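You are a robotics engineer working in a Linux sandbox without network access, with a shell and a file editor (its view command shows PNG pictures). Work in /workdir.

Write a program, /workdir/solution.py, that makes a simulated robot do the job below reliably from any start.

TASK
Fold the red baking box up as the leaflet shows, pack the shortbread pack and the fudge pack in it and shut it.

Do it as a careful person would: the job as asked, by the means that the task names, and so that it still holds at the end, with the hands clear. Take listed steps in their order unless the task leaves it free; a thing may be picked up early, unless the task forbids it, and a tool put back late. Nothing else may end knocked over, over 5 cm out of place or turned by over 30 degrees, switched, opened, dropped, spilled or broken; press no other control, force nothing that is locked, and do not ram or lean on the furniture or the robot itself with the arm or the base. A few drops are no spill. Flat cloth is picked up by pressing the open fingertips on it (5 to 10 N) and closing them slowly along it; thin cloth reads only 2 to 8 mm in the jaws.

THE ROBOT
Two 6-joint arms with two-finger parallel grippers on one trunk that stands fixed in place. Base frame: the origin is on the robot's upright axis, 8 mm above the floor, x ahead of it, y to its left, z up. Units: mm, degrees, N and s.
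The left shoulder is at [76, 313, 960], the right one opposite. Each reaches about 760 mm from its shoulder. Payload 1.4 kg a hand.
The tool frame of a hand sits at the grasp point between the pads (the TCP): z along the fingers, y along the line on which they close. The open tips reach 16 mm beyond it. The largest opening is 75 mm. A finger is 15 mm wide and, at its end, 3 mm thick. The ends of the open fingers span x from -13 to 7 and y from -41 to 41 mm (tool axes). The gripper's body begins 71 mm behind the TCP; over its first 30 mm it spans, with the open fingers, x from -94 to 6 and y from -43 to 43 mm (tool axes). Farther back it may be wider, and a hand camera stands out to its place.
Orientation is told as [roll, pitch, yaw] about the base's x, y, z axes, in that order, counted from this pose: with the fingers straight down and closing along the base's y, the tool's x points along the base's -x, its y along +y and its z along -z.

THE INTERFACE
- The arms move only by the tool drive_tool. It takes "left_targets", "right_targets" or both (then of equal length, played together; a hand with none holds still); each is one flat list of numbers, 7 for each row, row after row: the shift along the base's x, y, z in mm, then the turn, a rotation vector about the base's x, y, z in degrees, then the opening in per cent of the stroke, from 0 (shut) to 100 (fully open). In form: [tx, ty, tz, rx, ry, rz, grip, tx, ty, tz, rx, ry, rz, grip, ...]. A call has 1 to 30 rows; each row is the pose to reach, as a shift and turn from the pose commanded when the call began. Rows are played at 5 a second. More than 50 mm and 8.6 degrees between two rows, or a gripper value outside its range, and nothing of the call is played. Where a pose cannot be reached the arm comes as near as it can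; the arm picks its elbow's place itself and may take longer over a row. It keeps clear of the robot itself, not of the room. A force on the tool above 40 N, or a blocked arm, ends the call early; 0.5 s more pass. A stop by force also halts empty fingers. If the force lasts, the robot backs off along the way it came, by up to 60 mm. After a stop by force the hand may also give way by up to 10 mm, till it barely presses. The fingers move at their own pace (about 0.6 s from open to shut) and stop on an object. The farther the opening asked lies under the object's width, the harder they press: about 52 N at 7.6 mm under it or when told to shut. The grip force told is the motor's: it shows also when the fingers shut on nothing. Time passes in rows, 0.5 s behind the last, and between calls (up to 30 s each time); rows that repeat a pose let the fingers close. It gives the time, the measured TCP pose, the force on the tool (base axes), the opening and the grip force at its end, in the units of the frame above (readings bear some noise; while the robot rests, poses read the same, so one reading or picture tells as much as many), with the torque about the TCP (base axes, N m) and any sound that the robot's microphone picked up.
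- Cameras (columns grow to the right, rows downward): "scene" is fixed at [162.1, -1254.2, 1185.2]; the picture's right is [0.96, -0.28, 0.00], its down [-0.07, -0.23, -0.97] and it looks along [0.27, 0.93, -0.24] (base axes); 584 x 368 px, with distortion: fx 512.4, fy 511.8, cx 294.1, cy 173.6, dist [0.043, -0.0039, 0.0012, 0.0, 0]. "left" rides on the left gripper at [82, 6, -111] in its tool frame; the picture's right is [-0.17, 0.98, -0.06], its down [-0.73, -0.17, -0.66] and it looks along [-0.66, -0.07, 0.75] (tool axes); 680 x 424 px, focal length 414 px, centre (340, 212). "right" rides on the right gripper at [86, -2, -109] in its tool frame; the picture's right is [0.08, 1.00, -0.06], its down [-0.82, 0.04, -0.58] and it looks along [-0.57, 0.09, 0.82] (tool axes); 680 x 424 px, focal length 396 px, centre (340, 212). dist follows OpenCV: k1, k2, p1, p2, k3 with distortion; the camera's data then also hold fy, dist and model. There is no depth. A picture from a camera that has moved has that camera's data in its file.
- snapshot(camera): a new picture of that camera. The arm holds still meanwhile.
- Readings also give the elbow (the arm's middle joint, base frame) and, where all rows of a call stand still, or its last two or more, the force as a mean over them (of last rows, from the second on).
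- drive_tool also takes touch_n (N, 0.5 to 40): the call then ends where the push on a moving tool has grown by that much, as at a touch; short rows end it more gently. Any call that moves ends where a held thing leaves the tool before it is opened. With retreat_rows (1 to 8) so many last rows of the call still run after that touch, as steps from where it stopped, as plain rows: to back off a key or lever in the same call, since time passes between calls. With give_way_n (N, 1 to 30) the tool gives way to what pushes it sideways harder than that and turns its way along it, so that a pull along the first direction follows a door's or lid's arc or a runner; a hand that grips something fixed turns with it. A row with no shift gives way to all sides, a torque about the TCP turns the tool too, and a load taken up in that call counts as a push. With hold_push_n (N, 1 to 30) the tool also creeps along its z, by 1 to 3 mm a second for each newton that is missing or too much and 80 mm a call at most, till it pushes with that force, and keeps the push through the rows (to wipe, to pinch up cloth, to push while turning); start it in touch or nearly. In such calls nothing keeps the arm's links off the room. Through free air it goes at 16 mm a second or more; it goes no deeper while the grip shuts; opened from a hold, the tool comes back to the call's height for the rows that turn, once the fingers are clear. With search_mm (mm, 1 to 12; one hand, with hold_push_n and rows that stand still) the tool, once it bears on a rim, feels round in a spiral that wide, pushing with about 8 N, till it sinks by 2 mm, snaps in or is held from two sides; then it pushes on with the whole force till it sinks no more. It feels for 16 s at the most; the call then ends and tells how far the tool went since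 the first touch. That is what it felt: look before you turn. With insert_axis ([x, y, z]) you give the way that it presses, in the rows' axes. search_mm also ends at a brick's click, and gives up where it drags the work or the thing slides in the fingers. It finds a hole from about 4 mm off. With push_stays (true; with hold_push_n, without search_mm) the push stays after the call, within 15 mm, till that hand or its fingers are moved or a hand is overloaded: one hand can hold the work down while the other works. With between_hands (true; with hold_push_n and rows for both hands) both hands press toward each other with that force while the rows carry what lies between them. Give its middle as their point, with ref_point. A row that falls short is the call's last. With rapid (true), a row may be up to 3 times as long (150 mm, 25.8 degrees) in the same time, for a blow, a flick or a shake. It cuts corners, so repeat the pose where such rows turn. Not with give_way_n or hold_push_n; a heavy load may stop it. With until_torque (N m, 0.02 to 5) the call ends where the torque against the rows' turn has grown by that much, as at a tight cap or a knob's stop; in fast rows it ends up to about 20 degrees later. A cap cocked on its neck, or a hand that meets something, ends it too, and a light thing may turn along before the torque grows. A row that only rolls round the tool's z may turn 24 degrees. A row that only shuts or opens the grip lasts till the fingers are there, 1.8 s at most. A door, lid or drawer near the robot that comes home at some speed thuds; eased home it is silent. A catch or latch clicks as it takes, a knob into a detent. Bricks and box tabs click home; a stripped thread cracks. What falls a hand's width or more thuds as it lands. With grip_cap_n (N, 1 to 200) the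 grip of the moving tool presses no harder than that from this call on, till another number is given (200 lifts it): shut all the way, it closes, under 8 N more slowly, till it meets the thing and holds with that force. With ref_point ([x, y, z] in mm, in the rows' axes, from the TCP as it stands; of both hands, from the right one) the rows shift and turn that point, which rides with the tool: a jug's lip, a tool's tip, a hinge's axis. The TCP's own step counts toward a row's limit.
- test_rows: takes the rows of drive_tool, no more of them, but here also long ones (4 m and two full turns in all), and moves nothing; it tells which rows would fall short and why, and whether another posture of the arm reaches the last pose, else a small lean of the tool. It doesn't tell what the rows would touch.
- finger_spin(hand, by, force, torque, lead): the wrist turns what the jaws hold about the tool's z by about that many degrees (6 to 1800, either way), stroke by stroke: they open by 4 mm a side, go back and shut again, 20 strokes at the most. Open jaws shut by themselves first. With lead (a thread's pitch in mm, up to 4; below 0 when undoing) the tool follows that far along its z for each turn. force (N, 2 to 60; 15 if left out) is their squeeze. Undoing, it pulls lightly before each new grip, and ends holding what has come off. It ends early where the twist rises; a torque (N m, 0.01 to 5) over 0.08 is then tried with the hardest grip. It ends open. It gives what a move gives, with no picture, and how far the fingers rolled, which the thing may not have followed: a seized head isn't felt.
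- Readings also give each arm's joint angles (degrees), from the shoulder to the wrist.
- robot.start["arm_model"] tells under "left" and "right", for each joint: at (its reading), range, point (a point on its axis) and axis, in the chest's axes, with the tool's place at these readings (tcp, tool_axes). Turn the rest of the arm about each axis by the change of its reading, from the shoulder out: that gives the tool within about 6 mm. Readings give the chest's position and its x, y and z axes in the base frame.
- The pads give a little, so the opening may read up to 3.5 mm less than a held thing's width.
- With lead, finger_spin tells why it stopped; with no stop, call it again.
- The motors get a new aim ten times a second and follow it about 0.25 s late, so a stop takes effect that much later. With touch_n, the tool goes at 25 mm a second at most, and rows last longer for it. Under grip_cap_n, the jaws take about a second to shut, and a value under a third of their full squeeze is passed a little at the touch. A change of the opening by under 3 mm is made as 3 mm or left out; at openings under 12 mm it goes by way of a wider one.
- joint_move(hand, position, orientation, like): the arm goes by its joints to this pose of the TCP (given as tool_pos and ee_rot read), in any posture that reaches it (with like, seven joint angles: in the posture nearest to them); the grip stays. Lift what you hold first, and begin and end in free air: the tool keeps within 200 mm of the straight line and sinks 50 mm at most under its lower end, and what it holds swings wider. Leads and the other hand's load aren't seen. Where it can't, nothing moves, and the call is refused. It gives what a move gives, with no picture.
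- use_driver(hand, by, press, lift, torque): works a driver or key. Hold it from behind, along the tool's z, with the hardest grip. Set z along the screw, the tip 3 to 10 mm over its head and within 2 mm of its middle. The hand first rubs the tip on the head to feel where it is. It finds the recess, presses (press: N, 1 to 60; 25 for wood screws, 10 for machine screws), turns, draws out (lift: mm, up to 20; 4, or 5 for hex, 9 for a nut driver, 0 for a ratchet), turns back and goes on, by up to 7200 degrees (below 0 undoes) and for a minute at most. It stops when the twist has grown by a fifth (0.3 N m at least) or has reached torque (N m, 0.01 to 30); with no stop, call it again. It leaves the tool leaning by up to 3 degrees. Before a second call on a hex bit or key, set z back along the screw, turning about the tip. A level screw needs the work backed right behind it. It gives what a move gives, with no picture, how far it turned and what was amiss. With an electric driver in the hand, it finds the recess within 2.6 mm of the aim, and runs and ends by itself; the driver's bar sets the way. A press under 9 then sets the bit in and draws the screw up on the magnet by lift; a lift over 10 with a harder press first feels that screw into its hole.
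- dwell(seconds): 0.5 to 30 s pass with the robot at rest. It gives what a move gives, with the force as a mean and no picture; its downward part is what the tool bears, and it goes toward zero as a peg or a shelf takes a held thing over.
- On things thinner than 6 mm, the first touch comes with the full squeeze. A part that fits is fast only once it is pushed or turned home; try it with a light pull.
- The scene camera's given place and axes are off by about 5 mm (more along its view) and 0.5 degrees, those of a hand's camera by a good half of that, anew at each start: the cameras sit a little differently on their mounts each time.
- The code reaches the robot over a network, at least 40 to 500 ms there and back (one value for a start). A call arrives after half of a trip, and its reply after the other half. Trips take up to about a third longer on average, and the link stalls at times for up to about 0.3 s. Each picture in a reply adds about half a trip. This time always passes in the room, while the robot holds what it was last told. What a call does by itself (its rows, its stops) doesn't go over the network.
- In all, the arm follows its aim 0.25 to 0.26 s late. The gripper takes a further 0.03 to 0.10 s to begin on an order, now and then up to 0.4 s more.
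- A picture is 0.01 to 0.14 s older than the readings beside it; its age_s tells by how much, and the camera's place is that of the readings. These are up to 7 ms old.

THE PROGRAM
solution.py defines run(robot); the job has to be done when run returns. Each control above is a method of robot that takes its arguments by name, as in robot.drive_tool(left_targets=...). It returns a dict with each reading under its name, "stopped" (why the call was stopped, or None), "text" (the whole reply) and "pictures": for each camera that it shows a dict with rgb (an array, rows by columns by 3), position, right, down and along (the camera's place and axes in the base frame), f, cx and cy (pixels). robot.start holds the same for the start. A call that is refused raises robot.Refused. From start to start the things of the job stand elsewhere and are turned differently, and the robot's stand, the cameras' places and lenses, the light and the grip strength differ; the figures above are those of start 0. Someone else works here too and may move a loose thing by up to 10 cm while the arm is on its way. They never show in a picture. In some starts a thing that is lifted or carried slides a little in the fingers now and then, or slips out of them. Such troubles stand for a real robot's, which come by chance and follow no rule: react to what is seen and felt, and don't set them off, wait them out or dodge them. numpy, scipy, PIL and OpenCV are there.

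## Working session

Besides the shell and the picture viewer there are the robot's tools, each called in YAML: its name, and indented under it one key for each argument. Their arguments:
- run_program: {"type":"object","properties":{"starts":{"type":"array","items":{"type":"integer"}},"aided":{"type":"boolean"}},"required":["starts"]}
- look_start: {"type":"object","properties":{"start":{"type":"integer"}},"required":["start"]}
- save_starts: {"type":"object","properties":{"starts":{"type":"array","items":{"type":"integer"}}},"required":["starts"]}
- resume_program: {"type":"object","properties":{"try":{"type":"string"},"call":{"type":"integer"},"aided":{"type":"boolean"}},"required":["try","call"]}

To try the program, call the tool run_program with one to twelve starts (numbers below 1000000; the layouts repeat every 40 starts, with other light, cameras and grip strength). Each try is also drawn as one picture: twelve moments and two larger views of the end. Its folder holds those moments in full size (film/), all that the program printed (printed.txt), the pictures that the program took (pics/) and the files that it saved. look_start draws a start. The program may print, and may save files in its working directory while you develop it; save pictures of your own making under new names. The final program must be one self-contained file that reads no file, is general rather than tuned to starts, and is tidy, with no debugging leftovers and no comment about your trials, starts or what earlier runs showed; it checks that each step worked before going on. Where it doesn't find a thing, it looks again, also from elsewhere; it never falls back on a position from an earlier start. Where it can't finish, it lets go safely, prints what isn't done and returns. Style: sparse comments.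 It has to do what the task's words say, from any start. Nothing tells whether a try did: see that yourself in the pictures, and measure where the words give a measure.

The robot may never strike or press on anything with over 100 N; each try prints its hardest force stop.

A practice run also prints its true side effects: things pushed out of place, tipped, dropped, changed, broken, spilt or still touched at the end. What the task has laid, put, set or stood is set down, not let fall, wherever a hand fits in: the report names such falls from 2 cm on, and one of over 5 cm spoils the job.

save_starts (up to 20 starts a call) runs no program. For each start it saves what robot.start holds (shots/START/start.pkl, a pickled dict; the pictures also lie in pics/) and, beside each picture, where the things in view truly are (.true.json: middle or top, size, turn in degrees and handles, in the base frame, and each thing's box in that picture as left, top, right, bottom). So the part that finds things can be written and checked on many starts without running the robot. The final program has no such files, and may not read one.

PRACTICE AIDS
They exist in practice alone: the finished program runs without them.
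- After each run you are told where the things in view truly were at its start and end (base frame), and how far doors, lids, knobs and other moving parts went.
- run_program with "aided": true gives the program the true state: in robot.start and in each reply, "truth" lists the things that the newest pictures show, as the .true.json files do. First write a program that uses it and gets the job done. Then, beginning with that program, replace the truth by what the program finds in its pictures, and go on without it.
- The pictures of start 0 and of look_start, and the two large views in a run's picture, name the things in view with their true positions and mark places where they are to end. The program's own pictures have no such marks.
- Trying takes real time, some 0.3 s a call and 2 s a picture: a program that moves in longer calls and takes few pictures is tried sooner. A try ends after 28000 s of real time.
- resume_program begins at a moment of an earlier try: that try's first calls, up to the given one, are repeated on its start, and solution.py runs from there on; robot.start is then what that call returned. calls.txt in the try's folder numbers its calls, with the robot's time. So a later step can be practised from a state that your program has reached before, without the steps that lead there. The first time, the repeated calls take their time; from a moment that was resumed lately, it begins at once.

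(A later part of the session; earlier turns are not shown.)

View /workdir/dev/m0.png

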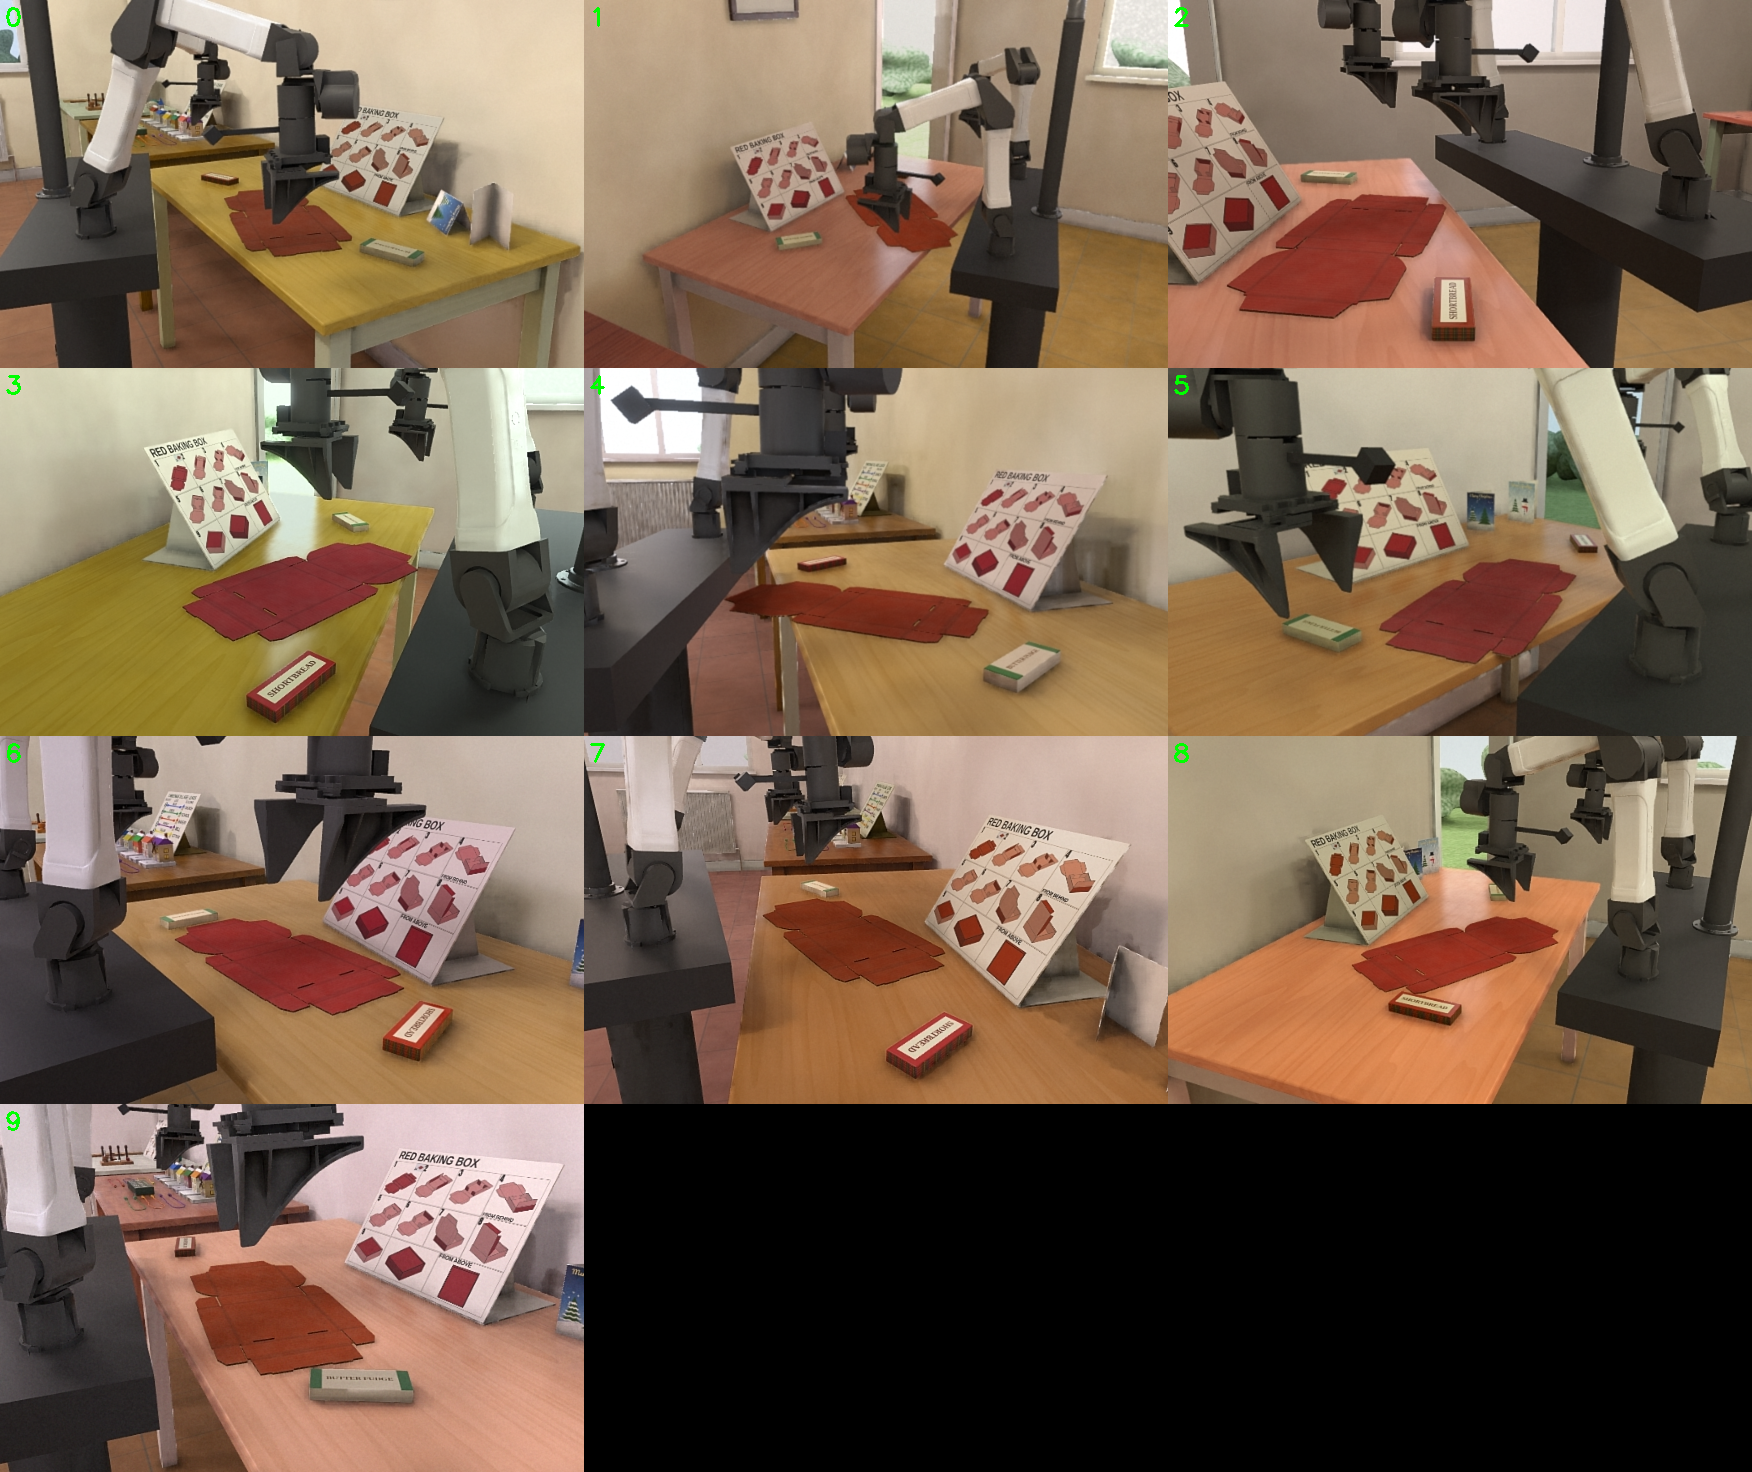

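View /workdir/dev/m2.png

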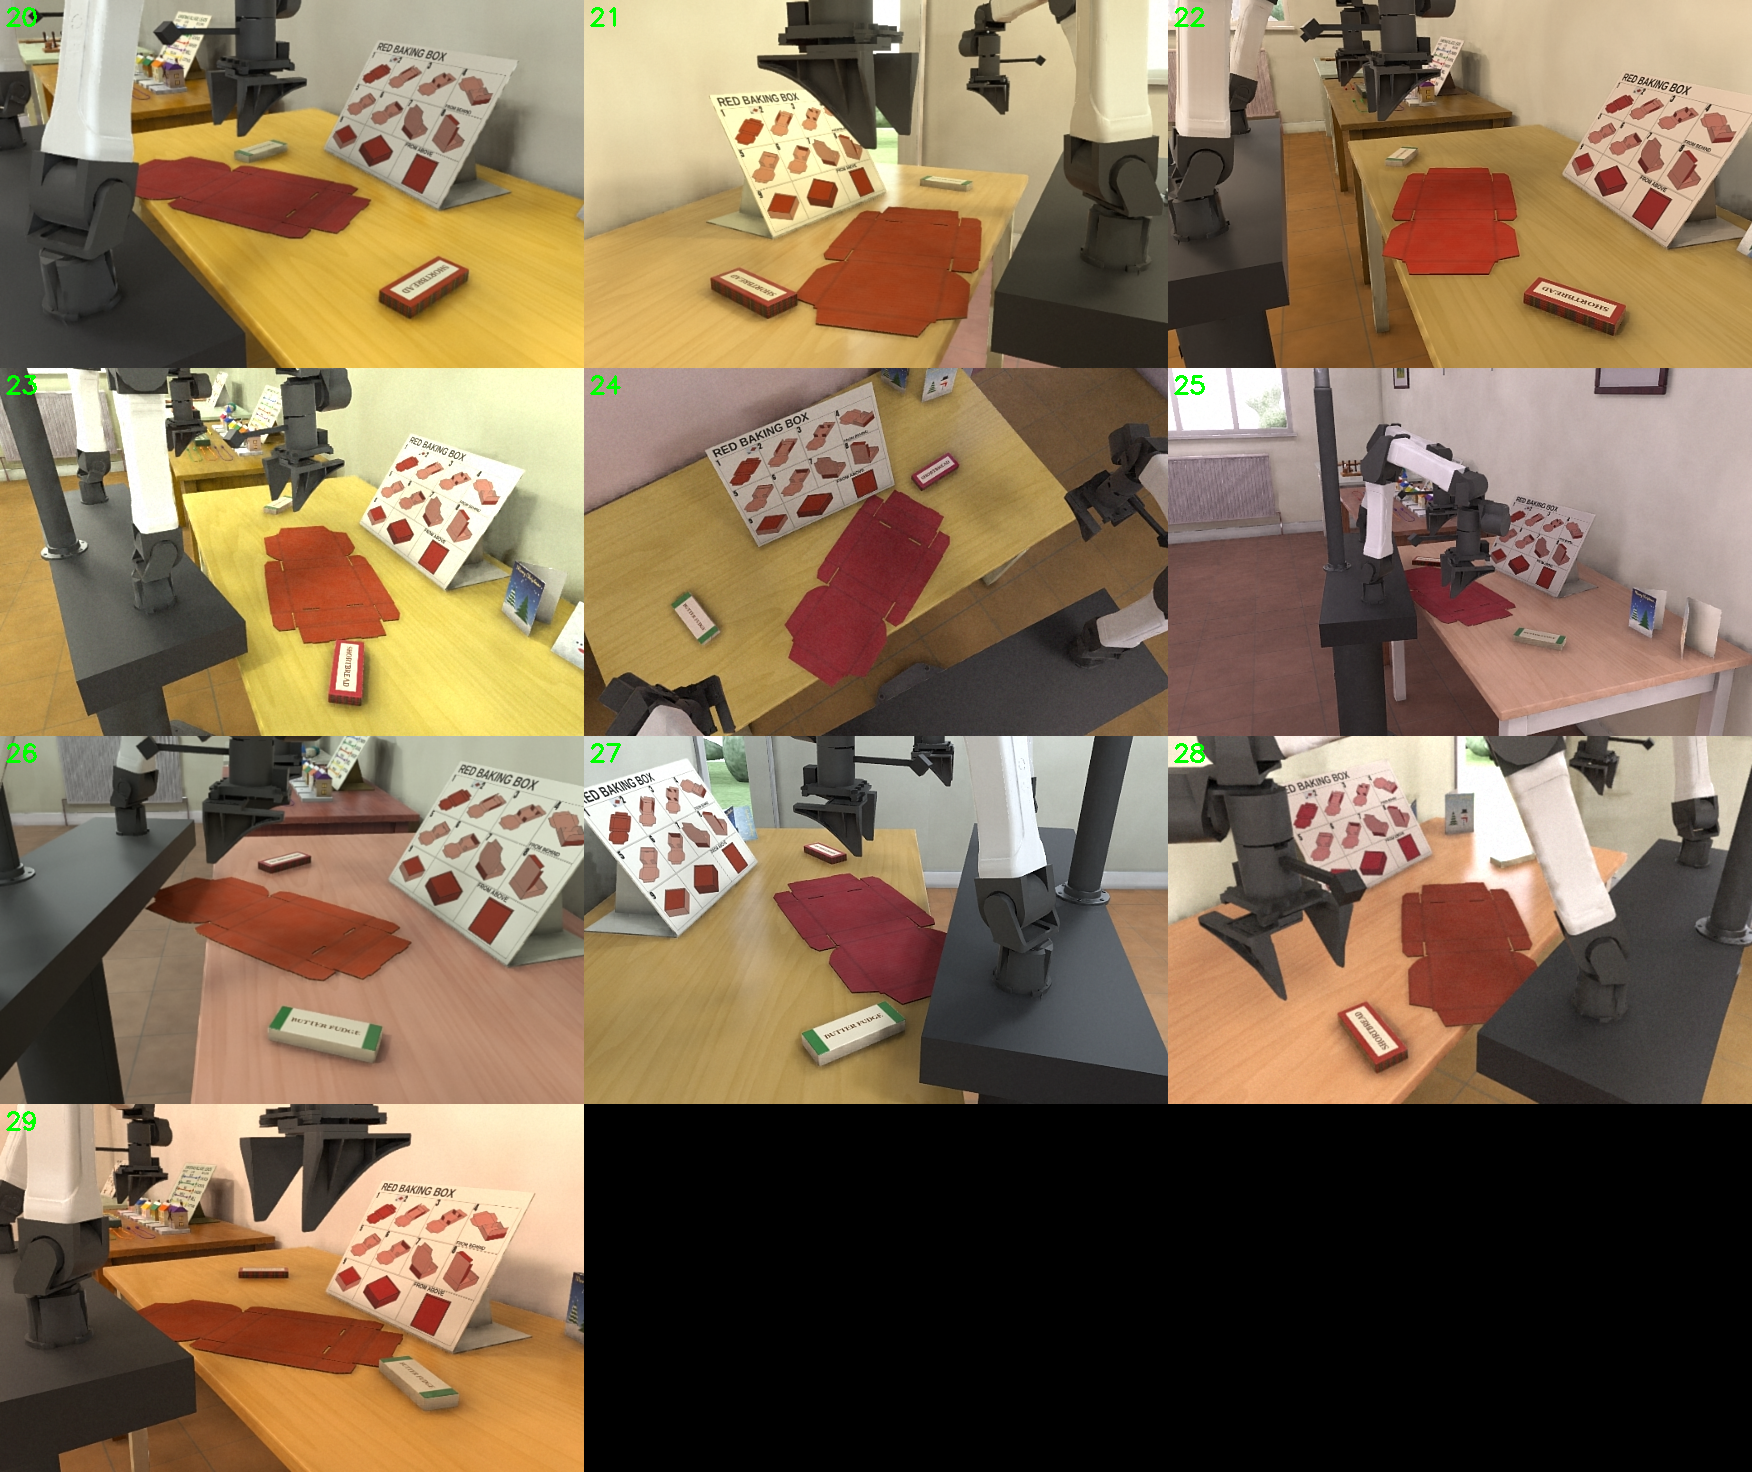

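```bash
cd /workdir && python3 -c "
import json
for s in (24,30,36):
  for t in json.load(open(f'shots/{s}/pics/000_scene.true.json'))['things']:
    t.pop('box',0);
    if s==24 or 'leaf' in t['name'] or 'card' in t['name']: print(t)
"
```

```text
{'name': 'red baking box', 'centre': [490.0, -20.0, 750.0], 'size': [173.0, 183.0, 3.0], 'yaw': 32.0, 'tilt': 0, 'foot_top_z': [749.0, 752.0]}
{'name': 'shortbread pack', 'centre': [656.0, -270.0, 759.0], 'size': [135.0, 52.0, 20.0], 'yaw': -82.0, 'tilt': 0, 'foot_top_z': [749.0, 769.0]}
{'name': 'red baking box inside', 'top': [489.0, -19.0, 752.0], 'size': [146.0, 146.0], 'yaw': 32.0}
{'name': 'fudge pack', 'centre': [554.0, 484.0, 759.0], 'size': [135.0, 52.0, 20.0], 'yaw': -164.0, 'tilt': 0, 'foot_top_z': [749.0, 769.0]}
{'name': 'red baking box lid flap', 'centre': [315.0, 262.0, 750.0], 'handles': [[308.0, 273.0, 750.0]], 'moves': 'turns', 'axis': [0.85, 0.53, 0.0], 'pivot': [325.0, 245.0, 750.0], 'now': 0.0, 'shut_open': [90.0, 0.0]}
{'name': 'red baking box right lid wing', 'centre': [454.0, 228.0, 750.0], 'handles': [[460.0, 244.0, 750.0]], 'moves': 'turns', 'axis': [0.53, -0.85, 0.0], 'pivot': [440.0, 215.0, 750.0], 'now': 0.0, 'shut_open': [90.0, 0.0]}
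{'name': 'red baking box left front ear', 'centre': [458.0, -178.0, 750.0], 'handles': [[478.0, -192.0, 750.0]], 'moves': 'turns', 'axis': [-0.85, -0.53, 0.0], 'pivot': [442.0, -154.0, 750.0], 'now': -0.0, 'shut_open': [90.0, 0.0]}
{'name': 'red baking box lid', 'centre': [371.0, 172.0, 750.0], 'moves': 'turns', 'axis': [0.85, 0.53, 0.0], 'pivot': [416.0, 98.0, 750.0], 'now': -0.0, 'shut_open': [90.0, 0.0]}
{'name': 'red baking box left lid wing', 'centre': [283.0, 122.0, 750.0], 'handles': [[266.0, 124.0, 750.0]], 'moves': 'turns', 'axis': [-0.53, 0.85, 0.0], 'pivot': [301.0, 129.0, 750.0], 'now': 0.0, 'shut_open': [90.0, 0.0]}
{'name': 'red baking box left side', 'centre': [396.0, -79.0, 750.0], 'moves': 'turns', 'axis': [-0.53, 0.85, 0.0], 'pivot': [416.0, -66.0, 750.0], 'now': 0.0, 'shut_open': [90.0, 0.0]}
{'name': 'christmas card', 'centre': [719.0, -500.0, 797.0], 'size': [83.0, 75.0, 120.0], 'yaw': -53.0, 'tilt': 0, 'foot_top_z': [737.0, 857.0]}
{'name': 'christmas card', 'centre': [723.0, -626.0, 804.0], 'size': [94.0, 85.0, 135.0], 'yaw': -62.0, 'tilt': 0, 'foot_top_z': [737.0, 872.0]}
```

```bash
cd /workdir && cat > solution.py <<'E'
import numpy as np, pickle, json
from scipy.spatial.transform import Rotation as Rot
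R0=np.diag([-1.,1,-1])
def rpy(r,p,y): return Rot.from_euler('xyz',[r,p,y],degrees=True).as_matrix()@R0
def run(robot):
    print([a for a in dir(robot) if not a.startswith('_')])
    log=[]
    def jm(h,p,o):
        try:
            r=robot.joint_move(hand=h,position=p,orientation=o)
            print(r['text'])
        except robot.Refused as e: print('refused',e)
    def snap(c):
        r=robot.snapshot(camera=c); log.append(r); return r
    jm('right',[560,-60,960],[0,-30,10])
    r=snap('right'); print(r.keys()); print(r['text'])
    jm('right',[620,-100,900],[0,-30,0])
    snap('right')
    jm('right',[620,60,900],[0,-30,0])
    snap('right')
    jm('right',[450,-100,960],[0,25,0])
    r=snap('right')
    print(json.dumps(r.get('truth')))
    r=robot.drive_tool(right_targets=[0,-30,0,0,0,0,100,0,-60,0,0,0,0,100])
    print(r.keys(), r['pictures'].keys()); print(r['text'])
    r=robot.test_rows(right_targets=[0,-30,0,0,0,0,100,600,-60,0,0,0,0,100])
    print(r.keys()); print(r['text'])
    jm('right',[340,-500,960],[0,0,0])
    jm('left',[450,200,960],[0,25,0])
    r=snap('left')
    print(json.dumps(r.get('truth')))
    snap('scene')
    pickle.dump(log,open('log.pkl','wb'))
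E
```

```text
(no output)
```

run_program:
  starts: [0]
  aided: true

```text
start 0: the program ran to its end; ended at 6 s after 14 calls; force stops 0; side effects: none; picture: runs/004_start0/film.png
truly, at the start (base frame, mm): red baking box middle [497.0, -26.0, 734.0], turned 0.0 degrees; shortbread pack middle [393.0, 477.0, 742.0], turned 127.0 degrees; red baking box inside top [497.0, -25.0, 735.0], turned 0.0 degrees; fudge pack middle [668.0, -286.0, 742.0], turned 125.0 degrees; red baking box lid flap middle [498.0, 306.0, 734.0], turned to 0.0 degrees (shut 90.0, open 0.0); red baking box left lid wing middle [397.0, 203.0, 734.0], turned to 0.0 degrees (shut 90.0, open 0.0); red baking box inner wall middle [496.0, -197.0, 734.0], turned to 0.0 degrees (shut 90.0, open 0.0); red baking box left front ear middle [386.0, -144.0, 734.0], turned to -0.0 degrees (shut 90.0, open 0.0); red baking box wall top middle [496.0, -170.0, 734.0], turned to -0.0 degrees (shut 90.0, open 0.0); red baking box lid middle [497.0, 200.0, 734.0], turned to 0.0 degrees (shut 90.0, open 0.0); red baking box front wall middle [496.0, -142.0, 734.0], turned to -0.0 degrees (shut 90.0, open 0.0)
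truly, at the end (base frame, mm): red baking box middle [497.0, -26.0, 734.0], turned 0.0 degrees; shortbread pack middle [393.0, 477.0, 742.0], turned 127.0 degrees; red baking box inside top [497.0, -25.0, 735.0], turned 0.0 degrees; fudge pack middle [668.0, -286.0, 742.0], turned 125.0 degrees; red baking box lid flap middle [498.0, 306.0, 734.0], turned to 0.0 degrees (shut 90.0, open 0.0); red baking box left lid wing middle [397.0, 203.0, 734.0], turned to 0.0 degrees (shut 90.0, open 0.0); red baking box inner wall middle [496.0, -197.0, 734.0], turned to 0.0 degrees (shut 90.0, open 0.0); red baking box left front ear middle [386.0, -144.0, 734.0], turned to -0.0 degrees (shut 90.0, open 0.0); red baking box wall top middle [496.0, -170.0, 734.0], turned to -0.0 degrees (shut 90.0, open 0.0); red baking box lid middle [497.0, 200.0, 734.0], turned to 0.0 degrees (shut 90.0, open 0.0)
truly, parts that move: red baking box lid flap turns from 90 (shut) to 0 (open) degrees: 0 at the start, 0 to 0 on the way, 0 at the end; red baking box left lid wing turns from 90 (shut) to 0 (open) degrees: 0 at the start, 0 to 0 on the way, 0 at the end; red baking box inner wall turns from 90 (shut) to 0 (open) degrees: 0 at the start, 0 to 0 on the way, 0 at the end; red baking box left front ear turns from 90 (shut) to 0 (open) degrees: -0 at the start, -0 to -0 on the way, -0 at the end; red baking box wall top turns from 90 (shut) to 0 (open) degrees: -0 at the start, -0 to -0 on the way, -0 at the end; red baking box lid turns from 90 (shut) to 0 (open) degrees: 0 at the start, 0 to 0 on the way, 0 at the end; red baking box front wall turns from 90 (shut) to 0 (open) degrees: -0 at the start, -0 to -0 on the way, -0 at the end; red baking box right side turns from 90 (shut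) to 0 (open) degrees: 0 at the start, 0 to 0 on the way, 0 at the end
.8, 543.0, 947.3]
left_ee_rot: [0.9, -0.2, 0.2]
left_contact_force: [-0.3, -0.2, -0.6]
left_wrist_torque: [0.0, 0.01, 0.01]
left_width: 75.0
left_grasp_force: 0.0
left_joint angles: [-39.1, 24.3, 0.0, 82.4, 72.6, 90.6, -38.9]
left_elbow: [159.8, 380.7, 1201.1]
right_tool_pos: [342.9, -503.5, 957.2]
right_ee_rot: [-0.4, 0.2, -0.6]
right_contact_force: [5.9, -4.1, 2.0]
right_wrist_torque: [-0.01, 0.01, -0.1]
right_width: 75.0
right_grasp_force: 0.0
right_joint angles: [-31.7, 25.3, 0.0, 78.8, 75.9, 90.5, -31.1]
right_elbow: [172.9, -370.0, 1199.0]
chest position: [-0.0, -0.0, 959.8]
chest axes: [[1.0, -0.0002, 0.0], [0.0002, 1.0, 0.0], [0.0, 0.0, 1.0]]
refused it found no way there; nothing moved
[{"name": "red baking box", "centre": [497.0, -26.0, 734.0], "size": [173.0, 183.0, 3.0], "yaw": 0.0, "tilt": 0, "foot_top_z": [732.0, 735.0]}, {"name": "shortbread pack", "centre": [393.0, 477.0, 742.0], "size": [135.0, 52.0, 20.0], "yaw": 127.0, "tilt": 0, "foot_top_z": [732.0, 752.0]}, {"name": "red baking box inside", "top": [497.0, -25.0, 735.0], "size": [146.0, 146.0], "yaw": 0.0}, {"name": "fudge pack", "centre": [668.0, -286.0, 742.0], "size": [135.0, 52.0, 20.0], "yaw": 125.0, "tilt": 0, "foot_top_z": [732.0, 752.0]}, {"name": "red baking box lid flap", "centre": [498.0, 306.0, 734.0], "handles": [[498.0, 318.0, 734.0]], "moves": "turns", "axis": [1.0, 0.0, 0.0], "pivot": [498.0, 286.0, 734.0], "now": 0.0, "shut_open": [90.0, 0.0]}, {"name": "red baking box left lid wing", "centre": [397.0, 203.0, 734.0], "handles": [[384.0, 214.0, 734.0]], "moves": "turns", "axis": [0.0, 1.0, 0.0], "pivot": [415.0, 200.0, 734.0], "now": 0.0, "shut_open": [90.0, 0.0]}, {"name": "red baking box inner wall", "centre": [496.0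, -197.0, 734.0], "handles": [[496.0, -212.0, 734.0]], "moves": "turns", "axis": [-1.0, 0.0, 0.0], "pivot": [496.0, -173.0, 734.0], "now": 0.0, "shut_open": [90.0, 0.0]}, {"name": "red baking box left front ear", "centre": [386.0, -144.0, 734.0], "handles": [[395.0, -166.0, 734.0]], "moves": "turns", "axis": [-1.0, 0.0, 0.0], "pivot": [385.0, -114.0, 734.0], "now": -0.0, "shut_open": [90.0, 0.0]}, {"name": "red baking box wall top", "centre": [496.0, -170.0, 734.0], "moves": "turns", "axis": [-1.0, 0.0, 0.0], "pivot": [496.0, -166.0, 734.0], "now": -0.0, "shut_open": [90.0, 0.0]}, {"name": "red baking box lid", "centre": [497.0, 200.0, 734.0], "moves": "turns", "axis": [1.0, 0.0, 0.0], "pivot": [497.0, 113.0, 734.0], "now": 0.0, "shut_open": [90.0, 0.0]}]
```

```bash
cd /workdir && ls -R runs/004_start0; cat runs/004_start0/calls.txt; grep -v -E "^(left_|chest|right_(elbow|wrist|width|grasp))" runs/004_start0/printed.txt | cut -c1-600
```

```text
runs/004_start0:
calls.txt
film
film.png
log.pkl
pics
printed.txt
solution.py

runs/004_start0/film:
00_0s.png
01_0s.png
02_5s.png
03_5s.png
04_5s.png
05_5s.png
06_6s.png
07_6s.png
08_6s.png
09_6s.png
10_6s.png
11_6s.png

runs/004_start0/pics:
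000_left.json
000_left.png
000_right.json
000_right.png
000_scene.json
000_scene.png
002_right.json
002_right.png
004_right.json
004_right.png
006_right.json
006_right.png
008_right.json
008_right.png
014_left.json
014_left.png
015_scene.json
015_scene.png
1 1.5 s joint_move
2 1.6 s snapshot
3 1.9 s snapshot
4 2.4 s snapshot
5 2.7 s snapshot
6 3.8 s drive_tool
7 4.0 s test_rows
8 5.4 s joint_move
9 5.6 s snapshot
10 5.8 s snapshot
['Refused', 'start']
clock: 1.5
right_tool_pos: [557.7, -54.3, 967.6]
right_ee_rot: [0.6, -30.7, 10.6]
right_contact_force: [4.4, 2.1, 2.0]
right_joint angles: [27.5, 54.5, 0.0, 29.8, 65.9, 97.9, 14.6]
dict_keys(['stopped', 'text', 'taken', 'truth', 'pictures'])
taken
refused it found no way there; nothing moved
refused it found no way there; nothing moved
refused it found no way there; nothing moved
[{"name": "red baking box", "centre": [497.0, -26.0, 734.0], "size": [173.0, 183.0, 3.0], "yaw": 0.0, "tilt": 0, "foot_top_z": [732.0, 735.0]}, {"name": "shortbread pack", "centre": [393.0, 477.0, 742.0], "size": [135.0, 52.0, 20.0], "yaw": 127.0, "tilt": 0, "foot_top_z": [732.0, 752.0]}, {"name": "red baking box inside", "top": [497.0, -25.0, 735.0], "size": [146.0, 146.0], "yaw": 0.0}, {"name": "fudge pack", "centre": [668.0, -286.0, 742.0], "size": [135.0, 52.0, 20.0], "yaw": 125.0, "tilt": 0, "foot_top_z": [732.0, 752.0]}, {"name": "red baking box right side", "centre": [607.0, -27.0, 734.
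dict_keys(['stopped', 'text', 'clock', 'left_tool_pos', 'left_ee_rot', 'left_contact_force', 'left_wrist_torque', 'left_width', 'left_grasp_force', 'left_joint angles', 'left_elbow', 'right_tool_pos', 'right_ee_rot', 'right_contact_force', 'right_wrist_torque', 'right_width', 'right_grasp_force', 'right_joint angles', 'right_elbow', "right joints allow a turn about the tool's z of", 'chest position', 'chest axes', 'truth', 'pictures']) dict_keys([])
clock: 3.8
right_tool_pos: [560.9, -119.9, 955.8]
right_ee_rot: [-0.3, -29.6, 9.4]
right_contact_force: [10.2, 4.1, 3.0]
right_joint angles: [20.8, 44.1, 0.0, 51.2, 55.7, 95.9, 10.0]
right joints allow a turn about the tool's z of: [110.0, -130.0]
dict_keys(['stopped', 'text', 'right hand would fall short', 'truth', 'pictures'])
right hand would fall short: row 2 (row 2: the arm can't take that pose from this posture; short by 555.0 mm and 0.0 degrees; no clear posture reaches the last pose from here)
clock: 5.4
right_tool_pos: [342.9, -503.5, 957.2]
right_ee_rot: [-0.4, 0.2, -0.6]
right_contact_force: [5.9, -4.1, 2.0]
right_joint angles: [-31.7, 25.3, 0.0, 78.8, 75.9, 90.5, -31.1]
refused it found no way there; nothing moved
[{"name": "red baking box", "centre": [497.0, -26.0, 734.0], "size": [173.0, 183.0, 3.0], "yaw": 0.0, "tilt": 0, "foot_top_z": [732.0, 735.0]}, {"name": "shortbread pack", "centre": [393.0, 477.0, 742.0], "size": [135.0, 52.0, 20.0], "yaw": 127.0, "tilt": 0, "foot_top_z": [732.0, 752.0]}, {"name": "red baking box inside", "top": [497.0, -25.0, 735.0], "size": [146.0, 146.0], "yaw": 0.0}, {"name": "fudge pack", "centre": [668.0, -286.0, 742.0], "size": [135.0, 52.0, 20.0], "yaw": 125.0, "tilt": 0, "foot_top_z": [732.0, 752.0]}, {"name": "red baking box lid flap", "centre": [498.0, 306.0, 734.0]
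```

View /workdir/runs/004_start0/film.png

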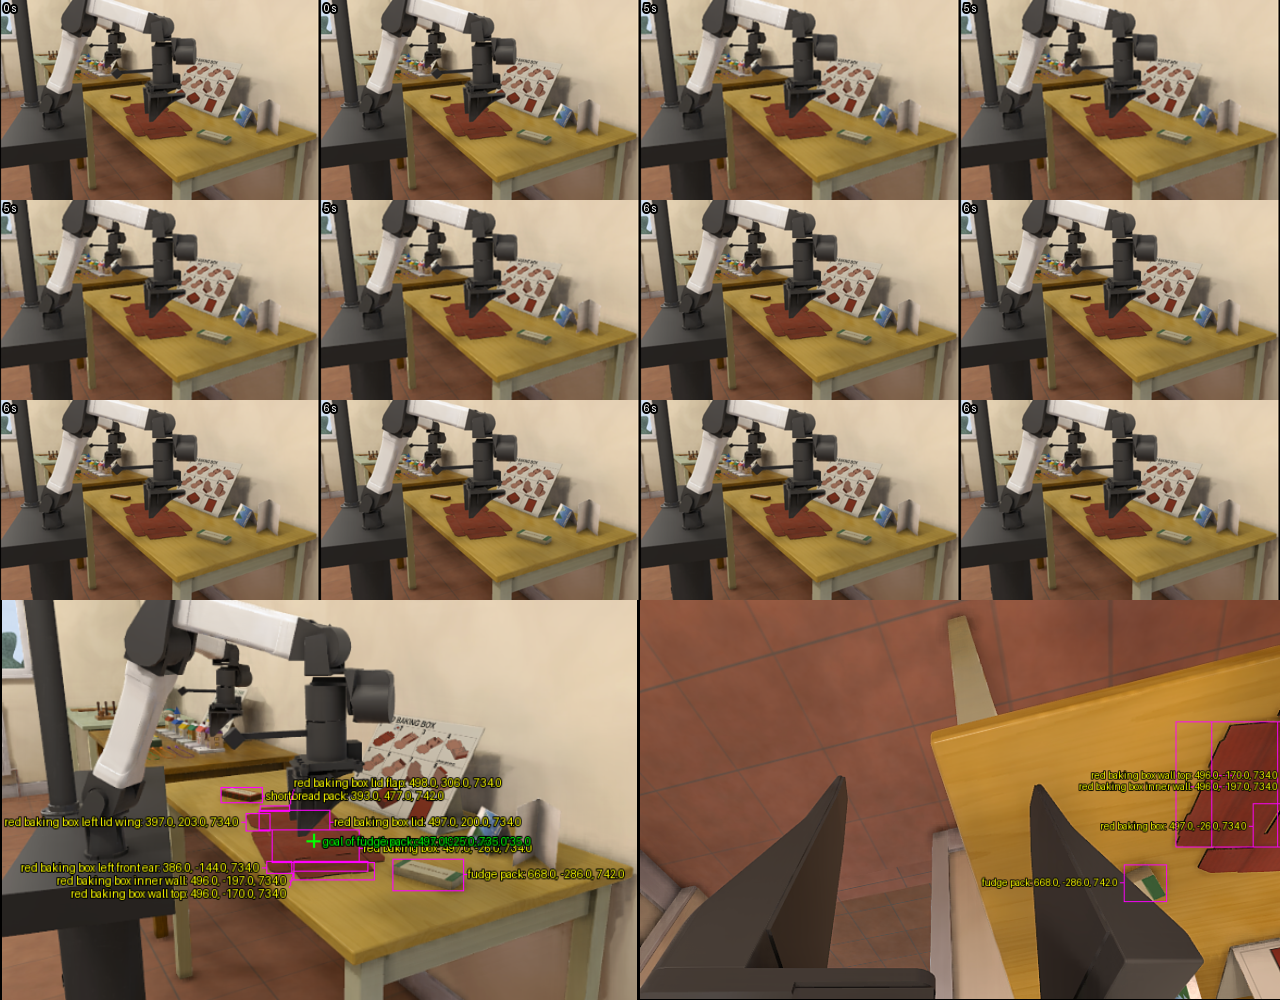

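```bash
cd /workdir && python3 -c "
import cv2
im=cv2.imread('runs/004_start0/pics/002_right.png')[::-1,::-1]
cv2.imwrite('dev/a.png',cv2.resize(im,None,fx=2.5,fy=2.5,interpolation=cv2.INTER_CUBIC))"
```

```text
(no output)
```

View /workdir/dev/a.png

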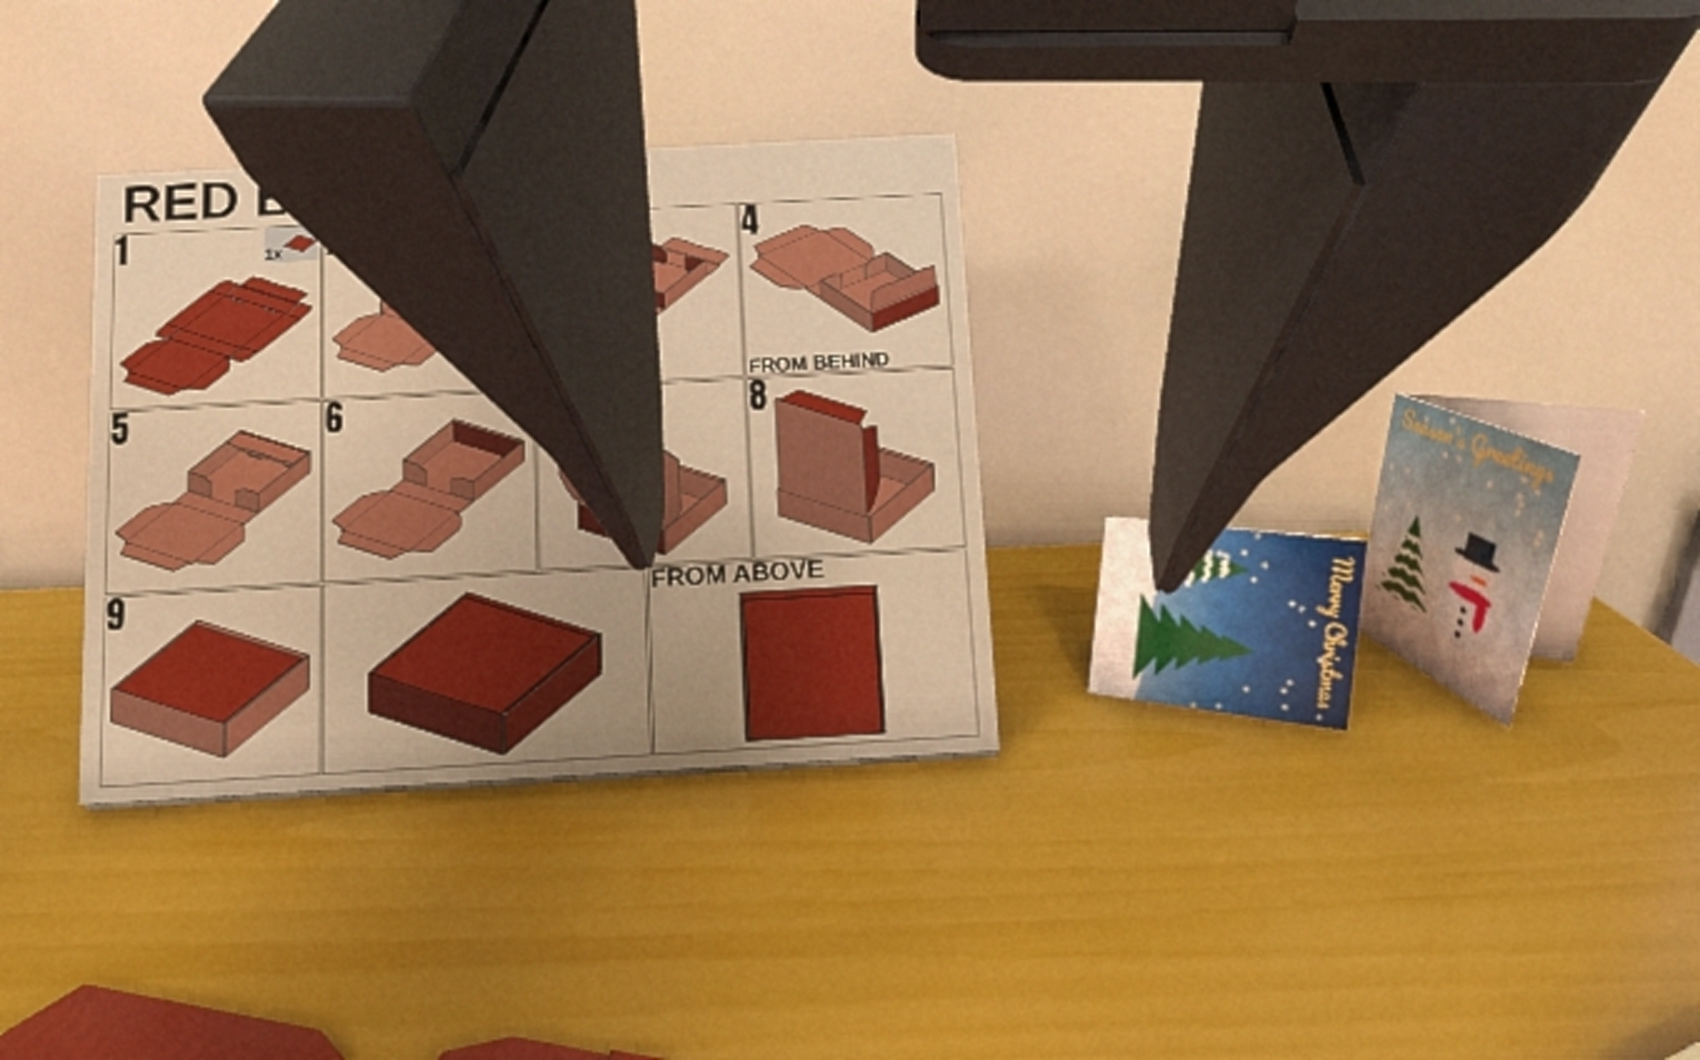

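```bash
cd /workdir && cat > dev/kin.py <<'E'
import pickle,numpy as np
from scipy.spatial.transform import Rotation as Rot
np.set_printoptions(precision=2,suppress=True,linewidth=150)
def chain(m,q):
    R=np.eye(3);t=np.zeros(3);out=[]
    for i in range(7):
        a=np.array(m['axis'][i]);p=np.array(m['point'][i])
        if i==2: continue
        out.append((R@p+t,R@a))
        Ri=Rot.from_rotvec(a/np.linalg.norm(a)*np.radians(q[i]-m['at'][i])).as_matrix()
        t=R@(p-Ri@p)+t;R=R@Ri
    return out,R@np.array(m['tcp'])+t,R@np.array(m['tool_axes']).T
for s in (0,1,2):
    st=pickle.load(open(f'shots/{s}/start.pkl','rb'))
    for h in ('left','right'):
        o,p,R=chain(st['arm_model'][h],[0,0,0,90,90,90,0])
        print(s,h,np.array([np.r_[a,b] for a,b in o]),p,R.ravel())
for s in range(40):
    st=pickle.load(open(f'shots/{s}/start.pkl','rb'))
    print(s,st['left_tool_pos'],st['right_tool_pos'],[ (v['rgb'].shape,v['f']) for v in st['pictures'].values()])
E
python3 dev/kin.py
```

```text
0 left [[ 60.   300.   -40.9    0.     0.    -1.  ]
 [ 79.98 300.    -0.     0.     1.     0.  ]
 [ 80.01 299.96 263.98   0.     1.    -0.  ]
 [325.1  299.97 323.95   0.     1.    -0.  ]
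 [364.59 300.   249.97   1.    -0.    -0.  ]
 [325.03 300.05 214.75   0.     0.     1.  ]] [281.07 300.04  83.68] [-1.  0. -0.  0.  1. -0.  0. -0. -1.]
0 right [[  60.   -300.    -40.9     0.      0.      1.  ]
 [  80.03 -299.99    0.     -0.      1.      0.  ]
 [  79.97 -299.98  263.93   -0.      1.     -0.  ]
 [ 324.99 -299.95  323.96   -0.      1.      0.  ]
 [ 364.53 -300.04  249.95   -1.     -0.      0.  ]
 [ 324.99 -300.05  214.65    0.      0.     -1.  ]] [ 281.05 -300.03   83.61] [-1. -0.  0. -0.  1.  0.  0.  0. -1.]
1 left [[ 60.   300.   -40.9    0.     0.    -1.  ]
 [ 79.98 300.     0.    -0.     1.     0.  ]
 [ 79.98 300.02 263.96  -0.     1.     0.  ]
 [325.02 299.96 324.01  -0.     1.     0.  ]
 [364.51 299.95 250.02   1.    -0.     0.  ]
 [325.01 299.94 214.7    0.    -0.     1.  ]] [280.93 299.94  83.74] [-1. -0. -0. -0.  1.  0. -0. -0. -1.]
1 right [[  60.   -300.    -40.9     0.      0.      1.  ]
 [  80.01 -299.98    0.      0.      1.      0.  ]
 [  79.98 -299.97  264.02    0.      1.      0.  ]
 [ 325.05 -299.93  323.97    0.      1.      0.  ]
 [ 364.56 -300.04  250.02   -1.      0.      0.  ]
 [ 325.07 -300.    214.66   -0.      0.     -1.  ]] [ 281.07 -299.97   83.72] [-1.  0. -0.  0.  1.  0.  0.  0. -1.]
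2 left [[ 60.   300.   -40.9    0.     0.    -1.  ]
 [ 80.01 299.96  -0.    -0.     1.     0.  ]
 [ 79.99 299.96 263.94  -0.     1.     0.  ]
 [325.02 299.97 323.95  -0.     1.     0.  ]
 [364.48 300.02 250.02   1.     0.    -0.  ]
 [325.02 299.96 214.65   0.    -0.     1.  ]] [281.09 299.97  83.72] [-1. -0. -0. -0.  1.  0.  0. -0. -1.]
2 right [[  60.   -300.    -40.9     0.      0.      1.  ]
 [  80.01 -299.95   -0.      0.      1.      0.  ]
 [  80.03 -300.03  263.99    0.      1.      0.  ]
 [ 324.99 -299.95  324.02    0.      1.     -0.  ]
 [ 364.47 -299.99  249.96   -1.      0.      0.  ]
 [ 324.97 -300.04  214.72   -0.     -0.     -1.  ]] [ 280.94 -299.99   83.72] [-1.  0. -0.  0.  1. -0.  0. -0. -1.]
0 [312.7, 543.1, 947.3] [341.2, -505.1, 945.5] [((368, 584, 3), 512.4), ((424, 680, 3), 396.0), ((424, 680, 3), 413.5)]
1 [292.4, 410.7, 958.8] [220.9, -508.7, 960.1] [((368, 584, 3), 502.3), ((424, 680, 3), 333.8), ((424, 680, 3), 360.4)]
2 [265.3, 58.3, 956.5] [334.6, -255.3, 975.6] [((368, 584, 3), 507.3), ((424, 680, 3), 414.5), ((424, 680, 3), 343.0)]
3 [307.0, 129.4, 1005.1] [306.2, -548.2, 954.2] [((368, 584, 3), 453.6), ((424, 680, 3), 359.3), ((424, 680, 3), 421.5)]
4 [317.9, 236.1, 1000.3] [286.0, -422.5, 966.4] [((368, 584, 3), 487.5), ((424, 680, 3), 368.4), ((424, 680, 3), 371.4)]
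5 [345.9, 499.6, 950.1] [308.2, -547.2, 950.6] [((368, 584, 3), 517.5), ((424, 680, 3), 412.9), ((424, 680, 3), 350.0)]
6 [295.7, 404.2, 957.9] [214.9, -514.1, 1017.7] [((368, 584, 3), 497.3), ((424, 680, 3), 357.1), ((424, 680, 3), 422.4)]
7 [381.5, 429.5, 944.6] [317.5, -233.7, 964.9] [((368, 584, 3), 439.7), ((424, 680, 3), 340.4), ((424, 680, 3), 376.4)]
8 [318.1, 232.7, 959.1] [300.3, -402.9, 957.4] [((368, 584, 3), 497.3), ((424, 680, 3), 380.8), ((424, 680, 3), 356.8)]
9 [277.7, 439.8, 980.8] [245.0, -485.7, 1026.0] [((368, 584, 3), 512.4), ((424, 680, 3), 368.8), ((424, 680, 3), 375.0)]
10 [325.1, 225.9, 957.8] [280.4, -443.7, 957.1] [((368, 584, 3), 507.3), ((424, 680, 3), 349.2), ((424, 680, 3), 362.1)]
11 [292.7, 412.4, 950.4] [314.4, -236.0, 952.6] [((368, 584, 3), 479.9), ((424, 680, 3), 338.8), ((424, 680, 3), 380.6)]
12 [268.2, -43.4, 946.6] [292.9, -411.7, 1013.5] [((368, 584, 3), 512.4), ((424, 680, 3), 423.4), ((424, 680, 3), 379.6)]
13 [348.0, 497.3, 946.6] [305.8, -134.7, 993.6] [((368, 584, 3), 502.3), ((424, 680, 3), 383.2), ((424, 680, 3), 421.1)]
14 [270.2, 456.5, 991.8] [318.4, -532.0, 958.5] [((368, 584, 3), 507.3), ((424, 680, 3), 375.5), ((424, 680, 3), 334.7)]
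15 [298.8, 139.9, 956.8] [264.0, -459.1, 1003.8] [((368, 584, 3), 507.3), ((424, 680, 3), 397.6), ((424, 680, 3), 371.1)]
16 [265.6, 459.6, 1012.1] [263.0, -467.5, 1002.2] [((368, 584, 3), 481.1), ((424, 680, 3), 411.5), ((424, 680, 3), 382.0)]
17 [313.1, 357.8, 944.7] [201.5, -620.1, 946.7] [((368, 584, 3), 512.4), ((424, 680, 3), 356.2), ((424, 680, 3), 335.0)]
18 [239.4, 491.7, 988.8] [322.7, -87.9, 965.4] [((368, 584, 3), 507.3), ((424, 680, 3), 406.4), ((424, 680, 3), 414.3)]
19 [342.1, 195.1, 955.0] [301.0, -143.9, 987.2] [((368, 584, 3), 412.8), ((424, 680, 3), 352.7), ((424, 680, 3), 345.2)]
20 [261.7, 467.9, 958.6] [315.4, -110.4, 959.8] [((368, 584, 3), 502.3), ((424, 680, 3), 344.0), ((424, 680, 3), 377.5)]
21 [261.3, 461.6, 1012.7] [327.9, -522.0, 954.3] [((368, 584, 3), 488.6), ((424, 680, 3), 419.4), ((424, 680, 3), 384.1)]
22 [350.9, 487.1, 953.0] [327.2, -220.6, 999.1] [((368, 584, 3), 459.4), ((424, 680, 3), 348.4), ((424, 680, 3), 380.0)]
23 [312.7, 363.1, 958.3] [313.3, -304.5, 996.7] [((368, 584, 3), 411.8), ((424, 680, 3), 411.6), ((424, 680, 3), 376.0)]
24 [249.2, 479.3, 959.6] [275.0, -446.7, 959.3] [((368, 584, 3), 427.7), ((424, 680, 3), 335.8), ((424, 680, 3), 409.1)]
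25 [269.8, 48.9, 959.4] [231.0, -500.9, 957.0] [((368, 584, 3), 517.5), ((424, 680, 3), 407.4), ((424, 680, 3), 344.4)]
26 [335.5, 205.6, 948.2] [322.5, -81.5, 949.4] [((368, 584, 3), 512.4), ((424, 680, 3), 356.7), ((424, 680, 3), 370.4)]
27 [315.0, 104.4, 962.5] [239.8, -495.5, 960.3] [((368, 584, 3), 492.4), ((424, 680, 3), 419.2), ((424, 680, 3), 385.7)]
28 [312.2, 542.7, 953.4] [341.5, -505.7, 952.2] [((368, 584, 3), 474.6), ((424, 680, 3), 388.1), ((424, 680, 3), 344.7)]
29 [372.5, 453.9, 941.2] [219.6, -510.3, 1016.0] [((368, 584, 3), 507.3), ((424, 680, 3), 379.8), ((424, 680, 3), 337.1)]
30 [362.9, 469.8, 951.3] [282.2, -569.2, 952.3] [((368, 584, 3), 426.6), ((424, 680, 3), 358.9), ((424, 680, 3), 341.9)]
31 [316.4, 94.9, 956.4] [244.0, -489.2, 998.6] [((368, 584, 3), 488.6), ((424, 680, 3), 364.4), ((424, 680, 3), 382.9)]
32 [287.8, 171.7, 1018.2] [290.2, -417.9, 953.8] [((368, 584, 3), 445.5), ((424, 680, 3), 383.9), ((424, 680, 3), 372.4)]
33 [402.6, 385.6, 939.6] [200.7, -625.5, 945.5] [((368, 584, 3), 487.5), ((424, 680, 3), 358.4), ((424, 680, 3), 362.3)]
34 [358.1, 171.3, 947.2] [320.5, -534.5, 946.9] [((368, 584, 3), 507.3), ((424, 680, 3), 420.6), ((424, 680, 3), 412.9)]
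35 [407.7, 371.6, 935.2] [249.7, -368.7, 940.9] [((368, 584, 3), 492.4), ((424, 680, 3), 385.0), ((424, 680, 3), 367.9)]
36 [347.2, 498.3, 948.7] [306.5, -549.2, 949.1] [((368, 584, 3), 490.2), ((424, 680, 3), 362.2), ((424, 680, 3), 399.7)]
37 [315.4, 346.8, 950.3] [184.1, -633.9, 951.8] [((368, 584, 3), 512.4), ((424, 680, 3), 421.7), ((424, 680, 3), 388.5)]
38 [321.8, 86.1, 956.9] [269.0, -580.5, 957.2] [((368, 584, 3), 507.3), ((424, 680, 3), 368.6), ((424, 680, 3), 366.6)]
39 [276.1, 447.2, 1021.7] [252.0, -478.9, 990.3] [((368, 584, 3), 492.4), ((424, 680, 3), 383.6), ((424, 680, 3), 352.9)]
```

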